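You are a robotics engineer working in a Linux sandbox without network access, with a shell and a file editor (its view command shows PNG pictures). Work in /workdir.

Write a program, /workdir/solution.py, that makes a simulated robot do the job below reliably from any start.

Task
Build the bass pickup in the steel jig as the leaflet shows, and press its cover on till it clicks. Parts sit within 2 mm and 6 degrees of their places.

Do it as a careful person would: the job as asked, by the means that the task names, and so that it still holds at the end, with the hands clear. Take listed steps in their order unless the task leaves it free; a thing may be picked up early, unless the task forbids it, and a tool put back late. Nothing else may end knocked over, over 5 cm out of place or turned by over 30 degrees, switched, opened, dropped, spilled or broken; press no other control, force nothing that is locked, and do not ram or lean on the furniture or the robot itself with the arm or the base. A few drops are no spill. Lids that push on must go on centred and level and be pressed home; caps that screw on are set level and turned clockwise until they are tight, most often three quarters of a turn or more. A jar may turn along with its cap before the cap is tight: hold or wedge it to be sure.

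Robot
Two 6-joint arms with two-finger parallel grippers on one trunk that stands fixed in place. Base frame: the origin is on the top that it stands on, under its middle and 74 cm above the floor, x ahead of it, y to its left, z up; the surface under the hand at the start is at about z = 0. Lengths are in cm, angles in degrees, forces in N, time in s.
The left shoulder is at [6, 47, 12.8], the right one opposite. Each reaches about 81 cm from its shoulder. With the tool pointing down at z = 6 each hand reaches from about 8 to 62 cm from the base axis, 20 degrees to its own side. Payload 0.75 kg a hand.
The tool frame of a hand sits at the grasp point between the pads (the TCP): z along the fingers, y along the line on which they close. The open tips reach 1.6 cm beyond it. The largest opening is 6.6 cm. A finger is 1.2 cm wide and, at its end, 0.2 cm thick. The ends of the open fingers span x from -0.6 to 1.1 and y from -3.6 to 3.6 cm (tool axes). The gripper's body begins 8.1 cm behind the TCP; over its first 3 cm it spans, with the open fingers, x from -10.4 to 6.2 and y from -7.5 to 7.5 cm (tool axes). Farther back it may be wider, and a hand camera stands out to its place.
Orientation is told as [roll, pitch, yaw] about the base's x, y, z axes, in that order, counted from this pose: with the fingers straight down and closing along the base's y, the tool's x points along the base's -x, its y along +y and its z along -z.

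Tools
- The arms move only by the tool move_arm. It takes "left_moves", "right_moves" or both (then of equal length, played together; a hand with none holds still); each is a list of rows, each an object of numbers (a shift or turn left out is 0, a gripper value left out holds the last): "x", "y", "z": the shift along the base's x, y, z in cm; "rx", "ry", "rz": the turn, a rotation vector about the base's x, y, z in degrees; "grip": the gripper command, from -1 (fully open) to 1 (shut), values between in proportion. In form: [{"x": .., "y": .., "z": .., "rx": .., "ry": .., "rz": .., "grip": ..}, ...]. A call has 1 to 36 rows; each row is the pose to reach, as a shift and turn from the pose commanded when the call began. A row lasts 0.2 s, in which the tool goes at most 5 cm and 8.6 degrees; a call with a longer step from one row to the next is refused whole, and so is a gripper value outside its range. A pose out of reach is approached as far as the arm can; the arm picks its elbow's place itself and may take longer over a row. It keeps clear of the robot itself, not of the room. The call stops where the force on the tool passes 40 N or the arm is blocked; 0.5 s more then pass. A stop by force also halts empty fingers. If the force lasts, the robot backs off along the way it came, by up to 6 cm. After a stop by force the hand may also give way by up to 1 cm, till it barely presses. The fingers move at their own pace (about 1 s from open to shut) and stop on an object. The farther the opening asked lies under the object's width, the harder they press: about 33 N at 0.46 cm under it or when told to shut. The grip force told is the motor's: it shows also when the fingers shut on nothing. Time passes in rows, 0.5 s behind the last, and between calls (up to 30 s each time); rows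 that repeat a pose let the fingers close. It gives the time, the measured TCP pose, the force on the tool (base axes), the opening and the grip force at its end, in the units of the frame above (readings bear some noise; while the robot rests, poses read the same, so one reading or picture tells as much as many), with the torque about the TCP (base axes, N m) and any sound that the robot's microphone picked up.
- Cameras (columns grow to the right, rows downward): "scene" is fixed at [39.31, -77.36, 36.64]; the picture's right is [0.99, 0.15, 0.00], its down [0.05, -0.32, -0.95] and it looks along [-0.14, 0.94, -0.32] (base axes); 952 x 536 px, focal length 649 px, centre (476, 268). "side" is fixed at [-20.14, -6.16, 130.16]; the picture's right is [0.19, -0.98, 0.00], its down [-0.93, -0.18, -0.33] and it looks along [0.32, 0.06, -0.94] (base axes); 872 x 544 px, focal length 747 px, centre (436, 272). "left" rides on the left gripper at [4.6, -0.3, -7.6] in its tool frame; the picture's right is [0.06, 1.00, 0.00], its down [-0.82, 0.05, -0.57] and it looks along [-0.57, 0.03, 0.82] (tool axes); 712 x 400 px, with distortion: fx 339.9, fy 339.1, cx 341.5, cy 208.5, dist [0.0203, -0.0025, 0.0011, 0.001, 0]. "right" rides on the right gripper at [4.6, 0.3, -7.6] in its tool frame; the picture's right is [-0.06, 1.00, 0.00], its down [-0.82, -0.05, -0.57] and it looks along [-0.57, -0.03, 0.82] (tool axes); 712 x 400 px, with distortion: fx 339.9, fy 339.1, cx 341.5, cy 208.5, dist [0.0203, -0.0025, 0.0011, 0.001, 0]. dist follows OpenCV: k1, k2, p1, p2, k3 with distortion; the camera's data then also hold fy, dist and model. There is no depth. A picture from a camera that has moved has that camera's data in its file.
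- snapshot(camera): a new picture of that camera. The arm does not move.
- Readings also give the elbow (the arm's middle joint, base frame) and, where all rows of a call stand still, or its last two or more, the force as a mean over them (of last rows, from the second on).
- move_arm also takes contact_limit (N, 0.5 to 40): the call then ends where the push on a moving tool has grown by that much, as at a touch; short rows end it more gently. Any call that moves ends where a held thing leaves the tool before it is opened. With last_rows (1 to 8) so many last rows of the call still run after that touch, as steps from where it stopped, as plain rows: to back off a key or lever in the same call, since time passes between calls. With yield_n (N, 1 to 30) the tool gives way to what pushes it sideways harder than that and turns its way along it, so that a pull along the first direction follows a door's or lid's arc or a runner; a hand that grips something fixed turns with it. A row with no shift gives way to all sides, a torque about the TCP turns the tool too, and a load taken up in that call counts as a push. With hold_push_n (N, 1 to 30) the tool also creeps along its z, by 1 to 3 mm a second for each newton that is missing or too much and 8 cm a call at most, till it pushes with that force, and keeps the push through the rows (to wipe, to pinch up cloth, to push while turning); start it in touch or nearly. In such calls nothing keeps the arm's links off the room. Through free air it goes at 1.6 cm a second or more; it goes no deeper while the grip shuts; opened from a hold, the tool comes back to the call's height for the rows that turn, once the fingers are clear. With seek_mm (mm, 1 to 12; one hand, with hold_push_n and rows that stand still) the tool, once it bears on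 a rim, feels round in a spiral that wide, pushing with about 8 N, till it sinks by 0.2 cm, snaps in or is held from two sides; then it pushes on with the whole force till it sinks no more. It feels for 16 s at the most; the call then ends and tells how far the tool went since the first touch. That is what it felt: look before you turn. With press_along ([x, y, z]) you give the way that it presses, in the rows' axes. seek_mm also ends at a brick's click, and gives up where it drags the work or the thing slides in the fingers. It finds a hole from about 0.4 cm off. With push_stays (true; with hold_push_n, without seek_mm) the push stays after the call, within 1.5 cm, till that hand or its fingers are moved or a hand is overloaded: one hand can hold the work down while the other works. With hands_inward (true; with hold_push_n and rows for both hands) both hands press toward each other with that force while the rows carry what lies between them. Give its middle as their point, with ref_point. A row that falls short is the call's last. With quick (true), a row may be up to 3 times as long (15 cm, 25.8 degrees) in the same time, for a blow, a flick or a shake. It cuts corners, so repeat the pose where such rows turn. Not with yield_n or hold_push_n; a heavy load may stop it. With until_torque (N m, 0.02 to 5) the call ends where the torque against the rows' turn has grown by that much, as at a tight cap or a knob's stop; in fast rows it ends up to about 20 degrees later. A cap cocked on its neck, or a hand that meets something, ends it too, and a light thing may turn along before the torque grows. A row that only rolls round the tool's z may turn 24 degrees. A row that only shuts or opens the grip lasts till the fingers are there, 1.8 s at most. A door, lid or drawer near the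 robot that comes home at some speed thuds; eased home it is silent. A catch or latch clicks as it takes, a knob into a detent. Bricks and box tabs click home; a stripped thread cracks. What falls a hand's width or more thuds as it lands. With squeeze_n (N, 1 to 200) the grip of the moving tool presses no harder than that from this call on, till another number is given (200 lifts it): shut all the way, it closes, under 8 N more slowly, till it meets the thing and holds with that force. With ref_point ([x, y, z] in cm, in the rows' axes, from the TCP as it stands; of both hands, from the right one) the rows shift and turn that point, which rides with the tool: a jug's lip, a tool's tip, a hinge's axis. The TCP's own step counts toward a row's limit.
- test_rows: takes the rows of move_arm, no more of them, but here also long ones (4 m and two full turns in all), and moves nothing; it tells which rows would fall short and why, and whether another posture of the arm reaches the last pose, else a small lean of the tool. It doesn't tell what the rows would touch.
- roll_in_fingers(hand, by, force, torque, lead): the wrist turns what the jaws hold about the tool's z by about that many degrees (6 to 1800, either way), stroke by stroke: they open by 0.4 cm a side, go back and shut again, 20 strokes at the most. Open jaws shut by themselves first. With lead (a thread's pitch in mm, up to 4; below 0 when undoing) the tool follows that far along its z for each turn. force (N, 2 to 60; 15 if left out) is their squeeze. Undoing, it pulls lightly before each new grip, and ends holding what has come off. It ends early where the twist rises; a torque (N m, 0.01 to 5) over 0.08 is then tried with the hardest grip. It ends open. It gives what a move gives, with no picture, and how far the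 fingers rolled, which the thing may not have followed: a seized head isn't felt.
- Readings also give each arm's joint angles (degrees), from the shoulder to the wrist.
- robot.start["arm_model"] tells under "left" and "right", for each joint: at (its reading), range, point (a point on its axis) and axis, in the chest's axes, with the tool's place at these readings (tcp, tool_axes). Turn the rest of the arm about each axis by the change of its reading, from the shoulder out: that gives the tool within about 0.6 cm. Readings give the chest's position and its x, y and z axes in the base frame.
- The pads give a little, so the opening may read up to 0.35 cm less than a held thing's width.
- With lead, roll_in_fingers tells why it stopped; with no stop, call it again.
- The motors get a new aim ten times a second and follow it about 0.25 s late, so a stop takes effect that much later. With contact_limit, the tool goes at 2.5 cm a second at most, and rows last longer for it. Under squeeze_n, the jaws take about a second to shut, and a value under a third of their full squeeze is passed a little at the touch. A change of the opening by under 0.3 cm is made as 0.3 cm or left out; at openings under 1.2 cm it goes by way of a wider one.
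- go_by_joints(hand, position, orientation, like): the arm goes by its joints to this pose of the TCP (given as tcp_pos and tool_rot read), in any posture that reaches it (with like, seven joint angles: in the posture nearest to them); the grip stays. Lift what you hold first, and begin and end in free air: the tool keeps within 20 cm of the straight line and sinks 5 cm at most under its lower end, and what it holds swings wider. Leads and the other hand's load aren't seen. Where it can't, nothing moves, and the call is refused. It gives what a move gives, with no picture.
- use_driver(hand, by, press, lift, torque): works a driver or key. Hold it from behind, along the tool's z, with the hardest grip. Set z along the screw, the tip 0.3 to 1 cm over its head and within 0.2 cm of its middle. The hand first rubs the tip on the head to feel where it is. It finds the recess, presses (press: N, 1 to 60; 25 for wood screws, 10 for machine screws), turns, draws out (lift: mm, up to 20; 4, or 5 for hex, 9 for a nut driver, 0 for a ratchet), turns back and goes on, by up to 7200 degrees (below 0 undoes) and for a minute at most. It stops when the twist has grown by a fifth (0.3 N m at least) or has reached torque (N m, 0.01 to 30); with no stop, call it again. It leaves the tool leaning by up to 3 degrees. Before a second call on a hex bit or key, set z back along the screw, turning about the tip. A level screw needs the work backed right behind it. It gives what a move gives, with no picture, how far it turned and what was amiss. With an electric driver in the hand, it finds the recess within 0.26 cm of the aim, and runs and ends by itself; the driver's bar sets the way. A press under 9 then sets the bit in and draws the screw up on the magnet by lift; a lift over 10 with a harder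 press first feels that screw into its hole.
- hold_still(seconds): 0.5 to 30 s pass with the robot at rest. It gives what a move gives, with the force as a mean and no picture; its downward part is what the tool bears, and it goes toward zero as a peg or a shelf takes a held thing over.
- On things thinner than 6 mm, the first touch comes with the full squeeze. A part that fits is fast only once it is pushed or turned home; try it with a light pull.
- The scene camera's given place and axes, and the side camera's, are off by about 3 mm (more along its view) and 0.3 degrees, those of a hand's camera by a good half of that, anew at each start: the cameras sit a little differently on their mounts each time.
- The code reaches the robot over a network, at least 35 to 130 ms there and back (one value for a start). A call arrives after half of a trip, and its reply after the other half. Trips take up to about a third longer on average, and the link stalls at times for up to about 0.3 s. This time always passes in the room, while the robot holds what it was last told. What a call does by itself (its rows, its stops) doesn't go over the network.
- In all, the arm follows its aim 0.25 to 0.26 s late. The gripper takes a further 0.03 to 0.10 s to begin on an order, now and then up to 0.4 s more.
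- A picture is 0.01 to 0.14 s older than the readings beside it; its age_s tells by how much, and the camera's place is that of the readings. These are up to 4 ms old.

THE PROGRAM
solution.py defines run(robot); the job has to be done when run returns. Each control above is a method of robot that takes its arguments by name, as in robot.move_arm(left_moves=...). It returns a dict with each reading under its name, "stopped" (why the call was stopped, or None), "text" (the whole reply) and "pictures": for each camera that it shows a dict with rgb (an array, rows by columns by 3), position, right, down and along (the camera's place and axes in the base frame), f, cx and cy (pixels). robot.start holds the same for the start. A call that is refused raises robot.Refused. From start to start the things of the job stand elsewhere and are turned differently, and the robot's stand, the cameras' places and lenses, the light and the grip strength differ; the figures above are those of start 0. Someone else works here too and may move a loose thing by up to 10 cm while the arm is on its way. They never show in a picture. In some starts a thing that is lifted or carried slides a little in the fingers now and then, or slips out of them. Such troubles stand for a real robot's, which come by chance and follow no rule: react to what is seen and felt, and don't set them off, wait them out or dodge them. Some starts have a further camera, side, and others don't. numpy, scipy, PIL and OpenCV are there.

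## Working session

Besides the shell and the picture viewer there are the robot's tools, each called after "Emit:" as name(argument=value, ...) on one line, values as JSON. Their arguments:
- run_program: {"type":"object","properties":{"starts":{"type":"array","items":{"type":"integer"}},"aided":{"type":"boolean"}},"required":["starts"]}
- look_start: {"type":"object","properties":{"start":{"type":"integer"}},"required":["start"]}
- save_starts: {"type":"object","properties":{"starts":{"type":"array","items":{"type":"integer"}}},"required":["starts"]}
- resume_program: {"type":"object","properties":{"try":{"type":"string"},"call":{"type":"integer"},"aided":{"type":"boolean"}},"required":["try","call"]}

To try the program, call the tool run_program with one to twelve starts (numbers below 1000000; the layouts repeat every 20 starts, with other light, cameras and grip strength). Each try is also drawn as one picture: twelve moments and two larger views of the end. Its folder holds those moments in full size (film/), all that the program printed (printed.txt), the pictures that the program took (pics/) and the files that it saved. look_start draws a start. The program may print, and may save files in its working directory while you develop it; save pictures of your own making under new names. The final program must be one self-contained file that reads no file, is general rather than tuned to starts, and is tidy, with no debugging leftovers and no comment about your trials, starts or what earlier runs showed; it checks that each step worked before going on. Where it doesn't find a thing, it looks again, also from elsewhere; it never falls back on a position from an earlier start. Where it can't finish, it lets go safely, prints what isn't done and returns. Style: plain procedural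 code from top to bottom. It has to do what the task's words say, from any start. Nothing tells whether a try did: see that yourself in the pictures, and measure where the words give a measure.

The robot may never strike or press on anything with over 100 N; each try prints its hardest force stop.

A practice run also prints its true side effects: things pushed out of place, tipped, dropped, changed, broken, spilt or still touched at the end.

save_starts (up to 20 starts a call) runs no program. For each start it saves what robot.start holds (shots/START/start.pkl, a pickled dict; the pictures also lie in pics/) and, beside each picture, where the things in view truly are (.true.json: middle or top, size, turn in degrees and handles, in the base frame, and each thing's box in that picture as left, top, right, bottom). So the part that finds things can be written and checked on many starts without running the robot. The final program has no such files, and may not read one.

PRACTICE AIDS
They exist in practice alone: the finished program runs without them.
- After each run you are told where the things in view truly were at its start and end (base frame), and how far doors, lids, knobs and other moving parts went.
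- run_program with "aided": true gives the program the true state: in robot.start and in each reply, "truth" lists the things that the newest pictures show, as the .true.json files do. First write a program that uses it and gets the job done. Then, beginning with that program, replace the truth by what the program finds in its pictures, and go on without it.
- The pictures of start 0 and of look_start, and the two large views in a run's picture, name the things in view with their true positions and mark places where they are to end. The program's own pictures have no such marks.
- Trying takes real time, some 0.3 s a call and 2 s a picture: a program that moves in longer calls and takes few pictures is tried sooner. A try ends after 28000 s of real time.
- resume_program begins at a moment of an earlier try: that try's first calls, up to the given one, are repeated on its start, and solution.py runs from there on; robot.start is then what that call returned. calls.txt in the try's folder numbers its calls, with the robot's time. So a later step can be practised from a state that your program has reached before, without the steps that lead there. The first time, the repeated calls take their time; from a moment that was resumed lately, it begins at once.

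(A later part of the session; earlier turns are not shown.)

Emit:
run_program(starts=[540,541,542,543,544,545,546,547,548,549,550,551])

```text
start 540: the program ran to its end; ended at 806 s after 425 calls; force stops 0; side effects: none; picture: runs/075_start540/film.png
truly, at the start (base frame, cm): base plate middle [40.8, 23.5, 1.8], turned -90.0 degrees; ferrite bar middle [22.2, 23.5, 2.0], turned -90.0 degrees; wound coil middle [37.5, 13.8, 1.2], turned 6.0 degrees; ferrite bar middle [26.8, 23.5, 2.0], turned -90.0 degrees; wound coil middle [22.9, 32.6, 1.5], turned -70.0 degrees; pole piece middle [41.0, -21.9, 1.8], turned 163.0 degrees; pole piece middle [17.4, -20.8, 0.9], turned 127.0 degrees; pole piece middle [16.8, -24.7, 0.9], turned 5.0 degrees; pole piece middle [18.6, -32.4, 0.9], turned 89.0 degrees; pole piece middle [42.5, -15.5, 1.8], turned -98.0 degrees; pole piece middle [35.4, -20.3, 1.8], turned 56.0 degrees; pole piece middle [34.4, -25.7, 1.8], turned -50.0 degrees; pole piece middle [34.0, -13.7, 1.8], turned -93.0 degrees; pickup cover middle [42.7, -8.5, 2.0], turned -91.0 degrees; pole board middle [32.8, -17.5, 0.7], turned -90.0 degrees; steel pickup jig middle [30.0, 3.0, 1.0], turned -90.0 degrees
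truly, at the end (base frame, cm): base plate middle [30.0, 3.1, 2.6], turned 90.0 degrees; ferrite bar middle [28.9, 3.0, 2.4], turned -90.0 degrees; wound coil middle [31.2, 3.1, 3.5], turned -90.0 degrees; ferrite bar middle [31.2, 3.1, 2.4], turned 90.0 degrees; wound coil middle [28.9, 3.1, 3.5], turned -90.0 degrees; pole piece middle [28.9, 4.0, 3.7], turned 70.0 degrees; pole piece middle [31.2, 5.8, 3.7], turned 29.0 degrees; pole piece middle [31.2, 4.0, 3.7], turned -91.0 degrees; pole piece middle [31.2, 2.2, 3.7], turned -48.0 degrees; pole piece middle [28.9, 5.8, 3.7], turned 86.0 degrees; pole piece middle [31.2, 0.4, 3.7], turned -30.0 degrees; pole piece middle [28.9, 2.2, 3.7], turned -145.0 degrees; pole piece middle [28.9, 0.4, 3.7], turned 177.0 degrees; pickup cover middle [30.0, 3.1, 3.2], turned -90.0 degrees; coil board middle [32.0, 23.5, 0.8], turned -90.0 degrees; pole board middle [32.8, -17.5, 0.7], turned -90.0 degrees
The pickup is built and its cover has clicked home.

start 541: the program ran to its end; ended at 822 s after 425 calls; force stops 0; side effects: none; picture: runs/075_start541/film.png
truly, at the start (base frame, cm): base plate middle [35.3, 33.1, 1.8], turned 113.0 degrees; ferrite bar middle [17.9, 28.9, 2.0], turned -95.0 degrees; wound coil middle [26.7, 20.9, 1.6], turned 157.0 degrees; ferrite bar middle [22.5, 28.4, 2.0], turned -95.0 degrees; wound coil middle [23.3, 36.8, 1.6], turned -26.0 degrees; pole piece middle [19.9, -8.0, 1.8], turned -95.0 degrees; pole piece middle [11.1, -21.6, 0.9], turned 111.0 degrees; pole piece middle [19.6, -24.3, 0.9], turned -69.0 degrees; pole piece middle [19.4, -10.5, 1.8], turned -78.0 degrees; pole piece middle [27.4, -19.3, 1.8], turned 25.0 degrees; pole piece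 middle [26.8, -7.2, 1.8], turned 146.0 degrees; pole piece middle [21.8, -20.4, 1.8], turned 143.0 degrees; pole piece middle [36.0, -4.6, 1.8], turned -51.0 degrees; pickup cover middle [38.5, -20.1, 1.9], turned -34.0 degrees; coil board middle [27.7, 28.0, 0.8], turned -95.0 degrees; leaflet middle [52.6, 12.9, 13.3], turned -90.0 degrees
truly, at the end (base frame, cm): base plate middle [25.0, 8.0, 2.6], turned -90.0 degrees; ferrite bar middle [26.2, 8.0, 2.4], turned 90.0 degrees; wound coil middle [26.1, 8.0, 3.5], turned 90.0 degrees; ferrite bar middle [23.9, 8.0, 2.4], turned -90.0 degrees; wound coil middle [23.9, 8.0, 3.5], turned 90.0 degrees; pole piece middle [23.9, 8.9, 3.7], turned 176.0 degrees; pole piece middle [26.2, 10.7, 3.7], turned 26.0 degrees; pole piece middle [23.9, 10.7, 3.7], turned -151.0 degrees; pole piece middle [23.9, 7.1, 3.7], turned 121.0 degrees; pole piece middle [26.2, 5.3, 3.7], turned -65.0 degrees; pole piece middle [26.2, 7.1, 3.7], turned 60.0 degrees; pole piece middle [23.9, 5.3, 3.7], turned 56.0 degrees; pole piece middle [26.2, 8.9, 3.7], turned 94.0 degrees; pickup cover middle [25.0, 8.0, 3.2], turned 90.0 degrees; coil board middle [27.7, 28.0, 0.8], turned -95.0 degrees; pole board middle [27.0, -12.5, 0.7], turned -90.0 degrees
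The pickup is built and its cover has clicked home.

start 542: the program ran to its end; ended at 809 s after 453 calls; force stops 0; side effects: none; picture: runs/075_start542/film.png
truly, at the start (base frame, cm): base plate middle [37.6, 14.0, 1.5], turned 1.0 degrees; ferrite bar middle [22.2, 23.5, 2.0], turned -90.0 degrees; wound coil middle [44.4, 22.5, 1.6], turned -75.0 degrees; ferrite bar middle [26.8, 23.5, 2.0], turned -90.0 degrees; wound coil middle [35.0, 23.5, 1.6], turned -90.0 degrees; pole piece middle [26.4, -21.9, 1.8], turned -25.0 degrees; pole piece middle [13.4, -27.4, 0.9], turned 78.0 degrees; pole piece middle [20.5, -22.3, 1.8], turned -22.0 degrees; pole piece middle [20.3, -17.8, 1.8], turned 35.0 degrees; pole piece middle [34.8, -10.0, 1.8], turned -155.0 degrees; pole piece middle [37.2, -15.7, 1.8], turned -21.0 degrees; pole piece middle [43.2, -14.2, 1.8], turned -79.0 degrees; pole piece middle [33.5, -24.0, 1.8], turned -132.0 degrees; pickup cover middle [41.0, -23.4, 2.1], turned -140.0 degrees; steel pickup jig middle [30.0, 3.0, 1.0], turned -90.0 degrees; coil board middle [32.0, 23.5, 0.8], turned -90.0 degrees
truly, at the end (base frame, cm): base plate middle [30.0, 3.0, 2.6], turned -90.0 degrees; ferrite bar middle [28.9, 3.0, 2.4], turned -90.0 degrees; wound coil middle [31.2, 3.1, 3.5], turned -90.0 degrees; ferrite bar middle [31.2, 3.0, 2.4], turned -90.0 degrees; wound coil middle [28.9, 3.1, 3.5], turned -90.0 degrees; pole piece middle [28.9, 2.1, 3.7], turned -118.0 degrees; pole piece middle [31.2, 5.7, 3.7], turned -42.0 degrees; pole piece middle [31.2, 3.9, 3.7], turned -122.0 degrees; pole piece middle [31.2, 2.1, 3.7], turned -58.0 degrees; pole piece middle [28.9, 0.3, 3.7], turned 155.0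 degrees; pole piece middle [31.2, 0.3, 3.7], turned -118.0 degrees; pole piece middle [28.9, 5.8, 3.7], turned 128.0 degrees; pole piece middle [28.9, 4.0, 3.7], turned 139.0 degrees; pickup cover middle [30.0, 3.0, 3.2], turned -90.0 degrees; coil board middle [32.0, 23.5, 0.8], turned -90.0 degrees; pole board middle [32.0, -17.5, 0.7], turned -90.0 degrees
The pickup is built and its cover has clicked home.

start 543: the program ran to its end; ended at 843 s after 441 calls; force stops 0; side effects: none; picture: runs/075_start543/film.png
truly, at the start (base frame, cm): base plate middle [32.5, 32.4, 1.7], turned 58.0 degrees; ferrite bar middle [12.2, 23.5, 2.0], turned -90.0 degrees; wound coil middle [20.2, 23.5, 1.6], turned -90.0 degrees; ferrite bar middle [16.8, 23.5, 2.0], turned -90.0 degrees; wound coil middle [25.0, 23.5, 1.6], turned -90.0 degrees; pole piece middle [25.9, -10.9, 1.8], turned 54.0 degrees; pole piece middle [3.4, -21.8, 0.9], turned -176.0 degrees; pole piece middle [8.8, -18.9, 0.9], turned -172.0 degrees; pole piece middle [2.4, -28.8, 0.9], turned 8.0 degrees; pole piece middle [22.3, -24.7, 1.8], turned -62.0 degrees; pole piece middle [27.9, -7.2, 0.5], turned -1.0 degrees; pole piece middle [11.6, -9.5, 1.8], turned 22.0 degrees; pole piece middle [27.2, -25.1, 1.8], turned -106.0 degrees; pickup cover middle [33.6, -25.6, 1.8], turned 89.0 degrees; leaflet middle [47.5, 3.0, 13.3], turned -90.0 degrees; steel pickup jig middle [20.0, 3.0, 1.0], turned -90.0 degrees
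truly, at the end (base frame, cm): ferrite bar middle [21.2, 2.9, 2.4], turned -90.0 degrees; wound coil middle [21.2, 3.0, 3.5], turned -90.0 degrees; ferrite bar middle [18.9, 3.0, 2.4], turned -90.0 degrees; wound coil middle [18.9, 3.0, 3.5], turned -90.0 degrees; pole piece middle [18.9, 0.3, 3.7], turned 58.0 degrees; pole piece middle [21.2, 3.9, 3.7], turned 91.0 degrees; pole piece middle [18.9, 3.8, 3.7], turned 109.0 degrees; pole piece middle [21.2, 2.1, 3.7], turned -93.0 degrees; pole piece middle [18.9, 5.6, 3.7], turned -135.0 degrees; pole piece middle [21.2, 5.7, 3.7], turned -60.0 degrees; pole piece middle [18.9, 2.1, 3.7], turned 91.0 degrees; pole piece middle [21.2, 0.3, 3.7], turned 162.0 degrees; pickup cover middle [20.0, 3.0, 3.2], turned 90.0 degrees; coil board middle [22.0, 23.5, 0.8], turned -90.0 degrees; pole board middle [23.2, -16.6, 0.7], turned -91.0 degrees; steel pickup jig middle [20.0, 3.0, 1.0], turned -90.0 degrees
The pickup is built and its cover has clicked home.

start 544: the program ran to its end; ended at 780 s after 429 calls; force stops 0; side effects: none; picture: runs/075_start544/film.png
truly, at the start (base frame, cm): base plate middle [26.0, 31.9, 1.8], turned 1.0 degrees; ferrite bar middle [12.2, 23.5, 2.0], turned -90.0 degrees; wound coil middle [28.9, 14.3, 1.3], turned 17.0 degrees; ferrite bar middle [16.8, 23.5, 2.0], turned -90.0 degrees; wound coil middle [25.0, 23.5, 1.6], turned -90.0 degrees; pole piece middle [17.4, -22.2, 1.8], turned 129.0 degrees; pole piece middle [8.6, -28.6, 0.9], turned 4.0 degrees; pole piece middle [4.4, -22.1, 0.9], turned 33.0 degrees; pole piece middle [11.6, -17.0, 1.8], turned -178.0 degrees; pole piece middle [21.6, -14.4, 1.8], turned -82.0 degrees; pole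 piece middle [28.3, -8.1, 0.5], turned 175.0 degrees; pole piece middle [22.9, -9.6, 1.8], turned -105.0 degrees; pole piece middle [35.2, -21.2, 0.9], turned -64.0 degrees; pickup cover middle [24.6, -20.0, 2.1], turned 1.0 degrees; leaflet middle [46.5, 4.2, 13.3], turned -91.0 degrees; steel pickup jig middle [20.0, 3.0, 1.0], turned -90.0 degrees
truly, at the end (base frame, cm): base plate middle [20.0, 3.0, 2.6], turned -90.0 degrees; ferrite bar middle [21.2, 3.0, 2.4], turned -90.0 degrees; wound coil middle [18.9, 3.1, 3.5], turned 90.0 degrees; ferrite bar middle [18.8, 3.1, 2.4], turned 90.0 degrees; wound coil middle [21.1, 3.0, 3.5], turned 90.0 degrees; pole piece middle [21.1, 3.9, 3.7], turned 29.0 degrees; pole piece middle [18.8, 5.7, 3.7], turned -118.0 degrees; pole piece middle [21.1, 0.3, 3.7], turned -59.0 degrees; pole piece middle [18.9, 3.9, 3.7], turned 91.0 degrees; pole piece middle [18.9, 2.1, 3.7], turned -59.0 degrees; pole piece middle [21.1, 5.7, 3.7], turned -90.0 degrees; pole piece middle [18.8, 0.3, 3.7], turned -151.0 degrees; pole piece middle [21.1, 2.1, 3.7], turned -84.0 degrees; pickup cover middle [20.0, 3.0, 3.2], turned 90.0 degrees; coil board middle [22.0, 23.5, 0.8], turned -90.0 degrees; pole board middle [20.4, -17.1, 0.7], turned -95.0 degrees
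The pickup is built and its cover has clicked home.

start 545: the program ran to its end; ended at 820 s after 432 calls; force stops 0; side effects: none; picture: runs/075_start545/film.png
truly, at the start (base frame, cm): base plate middle [43.4, 25.0, 1.8], turned 34.0 degrees; ferrite bar middle [22.2, 18.5, 2.0], turned -90.0 degrees; wound coil middle [26.3, 11.1, 1.6], turned 150.0 degrees; ferrite bar middle [26.8, 18.5, 2.0], turned -90.0 degrees; wound coil middle [38.1, 13.3, 1.6], turned 95.0 degrees; pole piece middle [25.8, -31.7, 0.9], turned -94.0 degrees; pole piece middle [24.3, -29.0, 1.8], turned 68.0 degrees; pole piece middle [16.2, -30.3, 0.9], turned -176.0 degrees; pole piece middle [23.6, -35.3, 0.9], turned -5.0 degrees; pole piece middle [26.3, -13.0, 0.9], turned -123.0 degrees; pole piece middle [32.8, -17.7, 1.8], turned 81.0 degrees; pole piece middle [33.5, -14.8, 1.8], turned 43.0 degrees; pole piece middle [31.4, -21.7, 1.8], turned -137.0 degrees; pickup cover middle [41.0, -27.8, 2.1], turned 0.0 degrees; pole board middle [32.0, -22.5, 0.7], turned -90.0 degrees; steel pickup jig middle [30.0, -2.0, 1.0], turned -90.0 degrees
truly, at the end (base frame, cm): base plate middle [30.0, -2.0, 2.6], turned 90.0 degrees; ferrite bar middle [28.9, -2.0, 2.4], turned -90.0 degrees; wound coil middle [31.2, -2.0, 3.5], turned -90.0 degrees; ferrite bar middle [31.2, -2.0, 2.4], turned -90.0 degrees; wound coil middle [28.9, -2.0, 3.5], turned -90.0 degrees; pole piece middle [31.2, -2.9, 3.7], turned -91.0 degrees; pole piece middle [31.2, -4.7, 3.7], turned 176.0 degrees; pole piece middle [31.2, 0.7, 3.7], turned 29.0 degrees; pole piece middle [31.2, -1.1, 3.7], turned -87.0 degrees; pole piece middle [28.9, -4.7, 3.7], turned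 -120.0 degrees; pole piece middle [28.9, -2.9, 3.7], turned -88.0 degrees; pole piece middle [28.9, -1.1, 3.7], turned 99.0 degrees; pole piece middle [28.9, 0.7, 3.7], turned -80.0 degrees; pickup cover middle [30.0, -2.0, 3.2], turned 90.0 degrees; pole board middle [32.0, -22.5, 0.7], turned -90.0 degrees; coil board middle [32.0, 18.5, 0.8], turned -90.0 degrees
the pole is not where it was
The pickup is built and its cover has clicked home.

start 546: the program ran to its end; ended at 847 s after 459 calls; force stops 0; side effects: none; picture: runs/075_start546/film.png
truly, at the start (base frame, cm): base plate middle [29.8, 26.3, 1.6], turned -157.0 degrees; ferrite bar middle [7.7, 16.7, 2.0], turned -89.0 degrees; wound coil middle [14.2, 26.4, 1.4], turned -111.0 degrees; ferrite bar middle [12.3, 16.7, 2.0], turned -89.0 degrees; wound coil middle [25.6, 15.7, 1.6], turned -153.0 degrees; pole piece middle [23.5, -14.2, 1.8], turned -178.0 degrees; pole piece middle [1.2, -30.5, 0.9], turned -130.0 degrees; pole piece middle [4.1, -34.4, 0.9], turned -47.0 degrees; pole piece middle [10.3, -34.0, 0.9], turned 85.0 degrees; pole piece middle [18.5, -14.3, 1.8], turned -152.0 degrees; pole piece middle [21.5, -29.7, 1.8], turned -86.0 degrees; pole piece middle [28.5, -17.0, 1.8], turned -84.0 degrees; pole piece middle [18.5, -31.2, 0.5], turned -175.0 degrees; pickup cover middle [23.1, -21.6, 2.1], turned -89.0 degrees; leaflet middle [42.5, -2.0, 13.3], turned -90.0 degrees; pole board middle [17.1, -21.7, 0.7], turned -89.0 degrees
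truly, at the end (base frame, cm): base plate middle [15.0, -2.0, 2.6], turned 90.0 degrees; ferrite bar middle [13.8, -2.0, 2.4], turned -90.0 degrees; wound coil middle [16.1, -2.0, 3.5], turned 90.0 degrees; ferrite bar middle [16.1, -2.0, 2.4], turned -90.0 degrees; wound coil middle [13.8, -2.0, 3.5], turned 90.0 degrees; pole piece middle [13.8, -4.7, 3.7], turned 151.0 degrees; pole piece middle [16.1, -2.9, 3.7], turned 124.0 degrees; pole piece middle [16.1, -4.7, 3.7], turned -165.0 degrees; pole piece middle [16.1, -1.1, 3.7], turned -69.0 degrees; pole piece middle [13.8, 0.7, 3.7], turned 145.0 degrees; pole piece middle [13.8, -1.1, 3.7], turned -149.0 degrees; pole piece middle [13.8, -2.9, 3.7], turned 123.0 degrees; pole piece middle [16.1, 0.7, 3.7], turned 16.0 degrees; pickup cover middle [15.0, -2.0, 3.2], turned -90.0 degrees; pole board middle [17.1, -21.7, 0.7], turned -89.0 degrees; coil board middle [17.5, 16.8, 0.8], turned -89.0 degrees
The pickup is built and its cover has clicked home.

start 547: the program ran to its end; ended at 879 s after 483 calls; force stops 0; side effects: none; picture: runs/075_start547/film.png
truly, at the start (base frame, cm): base plate middle [42.5, 21.0, 1.8], turned 104.0 degrees; ferrite bar middle [22.2, 28.5, 2.0], turned -90.0 degrees; wound coil middle [30.2, 28.5, 1.6], turned -90.0 degrees; ferrite bar middle [26.8, 28.5, 2.0], turned -90.0 degrees; wound coil middle [40.7, 36.0, 1.6], turned 39.0 degrees; pole piece middle [28.5, -16.6, 1.8], turned -160.0 degrees; pole piece middle [18.7, -17.8, 0.5], turned -96.0 degrees; pole piece middle [25.7, -11.0, 1.8], turned -103.0 degrees; pole piece middle [14.9, -17.4, 0.9], turned 43.0 degrees; pole piece middle [33.6, -17.2, 1.8], turned -112.0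 degrees; pole piece middle [20.3, -8.1, 1.8], turned 19.0 degrees; pole piece middle [37.6, -21.9, 0.5], turned 179.0 degrees; pole piece middle [26.9, -19.7, 1.8], turned -82.0 degrees; pickup cover middle [35.7, -8.7, 2.1], turned -143.0 degrees; steel pickup jig middle [30.0, 8.0, 1.0], turned -90.0 degrees; pole board middle [32.4, -12.2, 0.7], turned -92.0 degrees
truly, at the end (base frame, cm): base plate middle [30.0, 8.0, 2.6], turned 90.0 degrees; ferrite bar middle [28.9, 7.9, 2.4], turned -90.0 degrees; wound coil middle [31.1, 8.0, 3.5], turned -90.0 degrees; ferrite bar middle [31.2, 8.0, 2.4], turned 90.0 degrees; wound coil middle [28.9, 8.0, 3.5], turned 90.0 degrees; pole piece middle [28.9, 7.1, 3.7], turned 115.0 degrees; pole piece middle [31.2, 8.9, 3.7], turned -155.0 degrees; pole piece middle [28.9, 8.9, 3.7], turned 167.0 degrees; pole piece middle [31.2, 7.1, 3.7], turned -49.0 degrees; pole piece middle [28.9, 5.3, 3.7], turned 150.0 degrees; pole piece middle [31.2, 5.3, 3.7], turned -68.0 degrees; pole piece middle [31.2, 10.7, 3.7], turned 122.0 degrees; pole piece middle [28.9, 10.7, 3.7], turned -177.0 degrees; pickup cover middle [30.0, 8.0, 3.2], turned -90.0 degrees; coil board middle [32.0, 28.5, 0.8], turned -90.0 degrees; pole board middle [32.4, -12.2, 0.7], turned -92.0 degrees
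The pickup is built and its cover has clicked home.

start 548: the program ran to its end; ended at 871 s after 463 calls; force stops 0; side effects: none; picture: runs/075_start548/film.png
truly, at the start (base frame, cm): base plate middle [43.0, 34.4, 1.8], turned -179.0 degrees; ferrite bar middle [22.2, 28.5, 2.0], turned -90.0 degrees; wound coil middle [21.9, 20.1, 1.6], turned -167.0 degrees; ferrite bar middle [26.8, 28.5, 2.0], turned -90.0 degrees; wound coil middle [42.8, 23.2, 1.6], turned -54.0 degrees; pole piece middle [36.3, -4.9, 1.8], turned 150.0 degrees; pole piece middle [18.9, -20.9, 0.9], turned -87.0 degrees; pole piece middle [24.5, -22.9, 0.9], turned 93.0 degrees; pole piece middle [21.8, -15.6, 1.8], turned 83.0 degrees; pole piece middle [42.2, -5.3, 1.8], turned 145.0 degrees; pole piece middle [45.5, -8.2, 0.5], turned -95.0 degrees; pole piece middle [32.1, -12.0, 1.8], turned -70.0 degrees; pole piece middle [42.6, -15.9, 1.8], turned -145.0 degrees; pickup cover middle [38.0, -12.5, 2.1], turned -90.0 degrees; pole board middle [32.0, -12.5, 0.7], turned -90.0 degrees; steel pickup jig middle [30.0, 8.0, 1.0], turned -90.0 degrees
truly, at the end (base frame, cm): ferrite bar middle [28.8, 8.0, 2.4], turned -90.0 degrees; wound coil middle [28.8, 8.0, 3.5], turned -90.0 degrees; ferrite bar middle [31.1, 8.0, 2.4], turned 90.0 degrees; wound coil middle [31.1, 8.0, 3.5], turned -90.0 degrees; pole piece middle [28.8, 5.3, 3.7], turned 149.0 degrees; pole piece middle [31.1, 7.1, 3.7], turned -11.0 degrees; pole piece middle [28.8, 10.7, 3.7], turned -70.0 degrees; pole piece middle [31.1, 5.3, 3.7], turned 2.0 degrees; pole piece middle [28.8, 8.8, 3.7], turned 127.0 degrees; pole piece middle [31.0, 10.7, 3.7], turned -62.0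 degrees; pole piece middle [28.8, 7.0, 3.7], turned -117.0 degrees; pole piece middle [31.1, 8.9, 3.7], turned 170.0 degrees; pickup cover middle [30.0, 8.0, 3.2], turned -90.0 degrees; coil board middle [32.0, 28.5, 0.8], turned -90.0 degrees; pole board middle [32.0, -12.5, 0.7], turned -90.0 degrees; steel pickup jig middle [30.0, 8.0, 1.0], turned -90.0 degrees
The pickup is built and its cover has clicked home.

start 549: the program ran to its end; ended at 716 s after 396 calls; force stops 0; side effects: none; picture: runs/075_start549/film.png
truly, at the start (base frame, cm): base plate middle [32.2, 25.3, 1.8], turned -4.0 degrees; ferrite bar middle [17.2, 18.5, 2.0], turned -90.0 degrees; wound coil middle [21.3, 28.0, 1.1], turned 0.0 degrees; ferrite bar middle [21.8, 18.5, 2.0], turned -90.0 degrees; wound coil middle [18.2, 11.0, 1.6], turned 25.0 degrees; pole piece middle [28.0, -12.9, 0.9], turned 77.0 degrees; pole piece middle [11.3, -20.7, 0.9], turned -59.0 degrees; pole piece middle [10.6, -25.1, 0.9], turned -22.0 degrees; pole piece middle [20.0, -35.1, 0.9], turned 32.0 degrees; pole piece middle [40.3, -14.1, 0.9], turned -159.0 degrees; pole piece middle [29.5, -29.7, 1.8], turned 11.0 degrees; pole piece middle [25.6, -30.2, 1.8], turned -87.0 degrees; pole piece middle [38.6, -28.5, 1.8], turned 141.0 degrees; pickup cover middle [29.9, -20.4, 2.1], turned -70.0 degrees; leaflet middle [52.5, -2.0, 13.3], turned -90.0 degrees; steel pickup jig middle [25.0, -2.0, 1.0], turned -90.0 degrees
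truly, at the end (base frame, cm): base plate middle [25.0, -2.0, 2.6], turned 90.0 degrees; ferrite bar middle [26.2, -2.0, 2.4], turned -90.0 degrees; wound coil middle [23.9, -2.0, 3.5], turned 90.0 degrees; ferrite bar middle [23.9, -2.0, 2.4], turned -90.0 degrees; wound coil middle [26.2, -2.0, 3.5], turned 90.0 degrees; pole piece middle [24.0, 0.7, 3.7], turned 80.0 degrees; pole piece middle [26.2, 0.7, 3.7], turned -149.0 degrees; pole piece middle [26.2, -1.1, 3.7], turned 55.0 degrees; pole piece middle [26.2, -2.9, 3.7], turned 80.0 degrees; pole piece middle [26.2, -4.7, 3.7], turned 117.0 degrees; pole piece middle [23.9, -2.9, 3.7], turned 95.0 degrees; pole piece middle [23.9, -4.7, 3.7], turned 2.0 degrees; pole piece middle [23.9, -1.1, 3.7], turned 149.0 degrees; pickup cover middle [25.0, -2.0, 3.2], turned -90.0 degrees; pole board middle [27.0, -22.5, 0.7], turned -90.0 degrees; coil board middle [27.0, 18.5, 0.8], turned -90.0 degrees
The pickup is built and its cover has clicked home.

start 550: the program ran to its end; ended at 901 s after 467 calls; force stops 0; side effects: none; picture: runs/075_start550/film.png
truly, at the start (base frame, cm): base plate middle [47.7, 26.9, 1.8], turned -91.0 degrees; ferrite bar middle [27.6, 27.3, 2.0], turned -91.0 degrees; wound coil middle [26.9, 37.4, 1.3], turned 63.0 degrees; ferrite bar middle [32.2, 27.2, 2.0], turned -91.0 degrees; wound coil middle [37.6, 22.1, 1.6], turned 74.0 degrees; pole piece middle [25.2, -2.7, 0.5], turned 6.0 degrees; pole piece middle [18.4, -25.2, 0.9], turned 6.0 degrees; pole piece middle [25.5, -26.6, 0.9], turned -155.0 degrees; pole piece middle [21.9, -23.1, 0.9], turned -47.0 degrees; pole piece middle [35.5, -21.1, 0.5], turned 0.0 degrees; pole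 piece middle [37.5, -17.1, 1.8], turned -67.0 degrees; pole piece middle [49.5, -15.6, 1.8], turned -11.0 degrees; pole piece middle [41.5, -17.0, 1.8], turned 40.0 degrees; pickup cover middle [42.0, -7.0, 2.1], turned -141.0 degrees; coil board middle [37.4, 27.2, 0.8], turned -91.0 degrees; steel pickup jig middle [35.0, 8.0, 1.0], turned -90.0 degrees
truly, at the end (base frame, cm): base plate middle [35.0, 8.0, 2.6], turned 90.0 degrees; ferrite bar middle [33.9, 7.9, 2.4], turned -90.0 degrees; wound coil middle [36.2, 8.0, 3.5], turned -90.0 degrees; ferrite bar middle [36.1, 7.9, 2.4], turned -90.0 degrees; wound coil middle [33.9, 8.0, 3.5], turned 90.0 degrees; pole piece middle [36.2, 10.7, 3.7], turned 4.0 degrees; pole piece middle [36.2, 7.1, 3.7], turned -104.0 degrees; pole piece middle [33.9, 10.7, 3.7], turned 116.0 degrees; pole piece middle [36.2, 5.3, 3.7], turned -137.0 degrees; pole piece middle [36.2, 8.9, 3.7], turned -29.0 degrees; pole piece middle [33.9, 5.3, 3.7], turned -153.0 degrees; pole piece middle [33.9, 8.9, 3.7], turned 139.0 degrees; pole piece middle [33.9, 7.1, 3.7], turned -56.0 degrees; pickup cover middle [35.0, 8.0, 3.2], turned -90.0 degrees; coil board middle [37.4, 27.2, 0.8], turned -91.0 degrees; pole board middle [37.8, -10.9, 0.7], turned -84.0 degrees
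The pickup is built and its cover has clicked home.

start 551: the program ran to its end; ended at 736 s after 405 calls; force stops 0; side effects: none; picture: runs/075_start551/film.png
truly, at the start (base frame, cm): base plate middle [25.8, 15.2, 1.8], turned 6.0 degrees; ferrite bar middle [22.2, 23.5, 2.0], turned -90.0 degrees; wound coil middle [29.7, 32.9, 1.3], turned -12.0 degrees; ferrite bar middle [26.8, 23.5, 2.0], turned -90.0 degrees; wound coil middle [18.8, 32.8, 1.2], turned -179.0 degrees; pole piece middle [31.1, -18.6, 1.8], turned 1.0 degrees; pole piece middle [16.7, -20.1, 0.9], turned -165.0 degrees; pole piece middle [23.4, -28.5, 0.9], turned -73.0 degrees; pole piece middle [14.7, -23.7, 0.9], turned -45.0 degrees; pole piece middle [30.6, -10.9, 1.8], turned 134.0 degrees; pole piece middle [34.8, -26.8, 0.9], turned -127.0 degrees; pole piece middle [24.5, -11.2, 1.8], turned -75.0 degrees; pole piece middle [27.1, -8.2, 0.9], turned 127.0 degrees; pickup cover middle [41.2, -12.3, 2.1], turned -167.0 degrees; pole board middle [32.0, -17.5, 0.7], turned -90.0 degrees; steel pickup jig middle [30.0, 3.0, 1.0], turned -90.0 degrees
truly, at the end (base frame, cm): base plate middle [30.0, 3.1, 2.6], turned -90.0 degrees; ferrite bar middle [28.9, 3.1, 2.4], turned -90.0 degrees; wound coil middle [31.1, 3.1, 3.5], turned 90.0 degrees; ferrite bar middle [31.1, 3.1, 2.4], turned -90.0 degrees; wound coil middle [28.9, 3.0, 3.5], turned -90.0 degrees; pole piece middle [28.9, 5.7, 3.7], turned -89.0 degrees; pole piece middle [31.2, 4.0, 3.7], turned 104.0 degrees; pole piece middle [31.2, 2.2, 3.7], turned -162.0 degrees; pole piece middle [31.1, 5.8, 3.7], turned -135.0 degrees; pole piece middle [28.9, 0.3, 3.7], turned 126.0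 degrees; pole piece middle [31.2, 0.4, 3.7], turned -120.0 degrees; pole piece middle [28.9, 3.9, 3.7], turned -74.0 degrees; pole piece middle [28.9, 2.1, 3.7], turned 119.0 degrees; pickup cover middle [30.0, 3.1, 3.2], turned -90.0 degrees; coil board middle [32.0, 23.5, 0.8], turned -90.0 degrees; pole board middle [32.0, -17.5, 0.7], turned -90.0 degrees
The pickup is built and its cover has clicked home.
```

```bash
cd /workdir; cat lastpics.py; python3 lastpics.py 075; for d in runs/075_*; do echo $d; cat $d/printed.txt; grep -ci "thud\|crack" $d/calls.txt; done; ls runs/075_start543; head -5 runs/075_start543/calls.txt; tail -12 runs/075_start543/calls.txt
```

```text
import sys, glob, os
from PIL import Image, ImageDraw
run = sys.argv[1]
dirs = sorted(glob.glob('runs/%s_start*' % run))
W, H = 400, 260
out = Image.new('RGB', (W * 4, H * ((len(dirs) + 3) // 4)))
for i, d in enumerate(dirs):
    p = sorted(glob.glob(d + '/pics/*.png'), key=lambda s: int(os.path.basename(s).split('_')[0]))[-1]
    im = Image.open(p).convert('RGB').crop((156, 20, 556, 280))
    ImageDraw.Draw(im).text((4, 4), d[-3:], fill=(255, 255, 0))
    out.paste(im, (W * (i % 4), H * (i // 4)))
out.save('tmp/last.png')
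runs/075_start540
The pickup is built and its cover has clicked home.
0
runs/075_start541
The pickup is built and its cover has clicked home.
0
runs/075_start542
The pickup is built and its cover has clicked home.
0
runs/075_start543
The pickup is built and its cover has clicked home.
0
runs/075_start544
The pickup is built and its cover has clicked home.
0
runs/075_start545
the pole is not where it was
The pickup is built and its cover has clicked home.
0
runs/075_start546
The pickup is built and its cover has clicked home.
0
runs/075_start547
The pickup is built and its cover has clicked home.
0
runs/075_start548
The pickup is built and its cover has clicked home.
0
runs/075_start549
The pickup is built and its cover has clicked home.
0
runs/075_start550
The pickup is built and its cover has clicked home.
0
runs/075_start551
The pickup is built and its cover has clicked home.
0
calls.txt
film
film.png
pics
printed.txt
solution.py
1 0.8 s go_by_joints
2 1.7 s go_by_joints
3 5.7 s move_arm
4 5.8 s snapshot
5 9.0 s move_arm
430 814.1 s move_arm
431 815.7 s move_arm
432 821.0 s move_arm
433 823.0 s move_arm
434 823.1 s snapshot
435 825.5 s move_arm
436 828.6 s move_arm
437 833.2 s move_arm
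438 834.6 s move_arm
439 835.5 s go_by_joints
440 840.7 s move_arm
441 842.8 s move_arm
```

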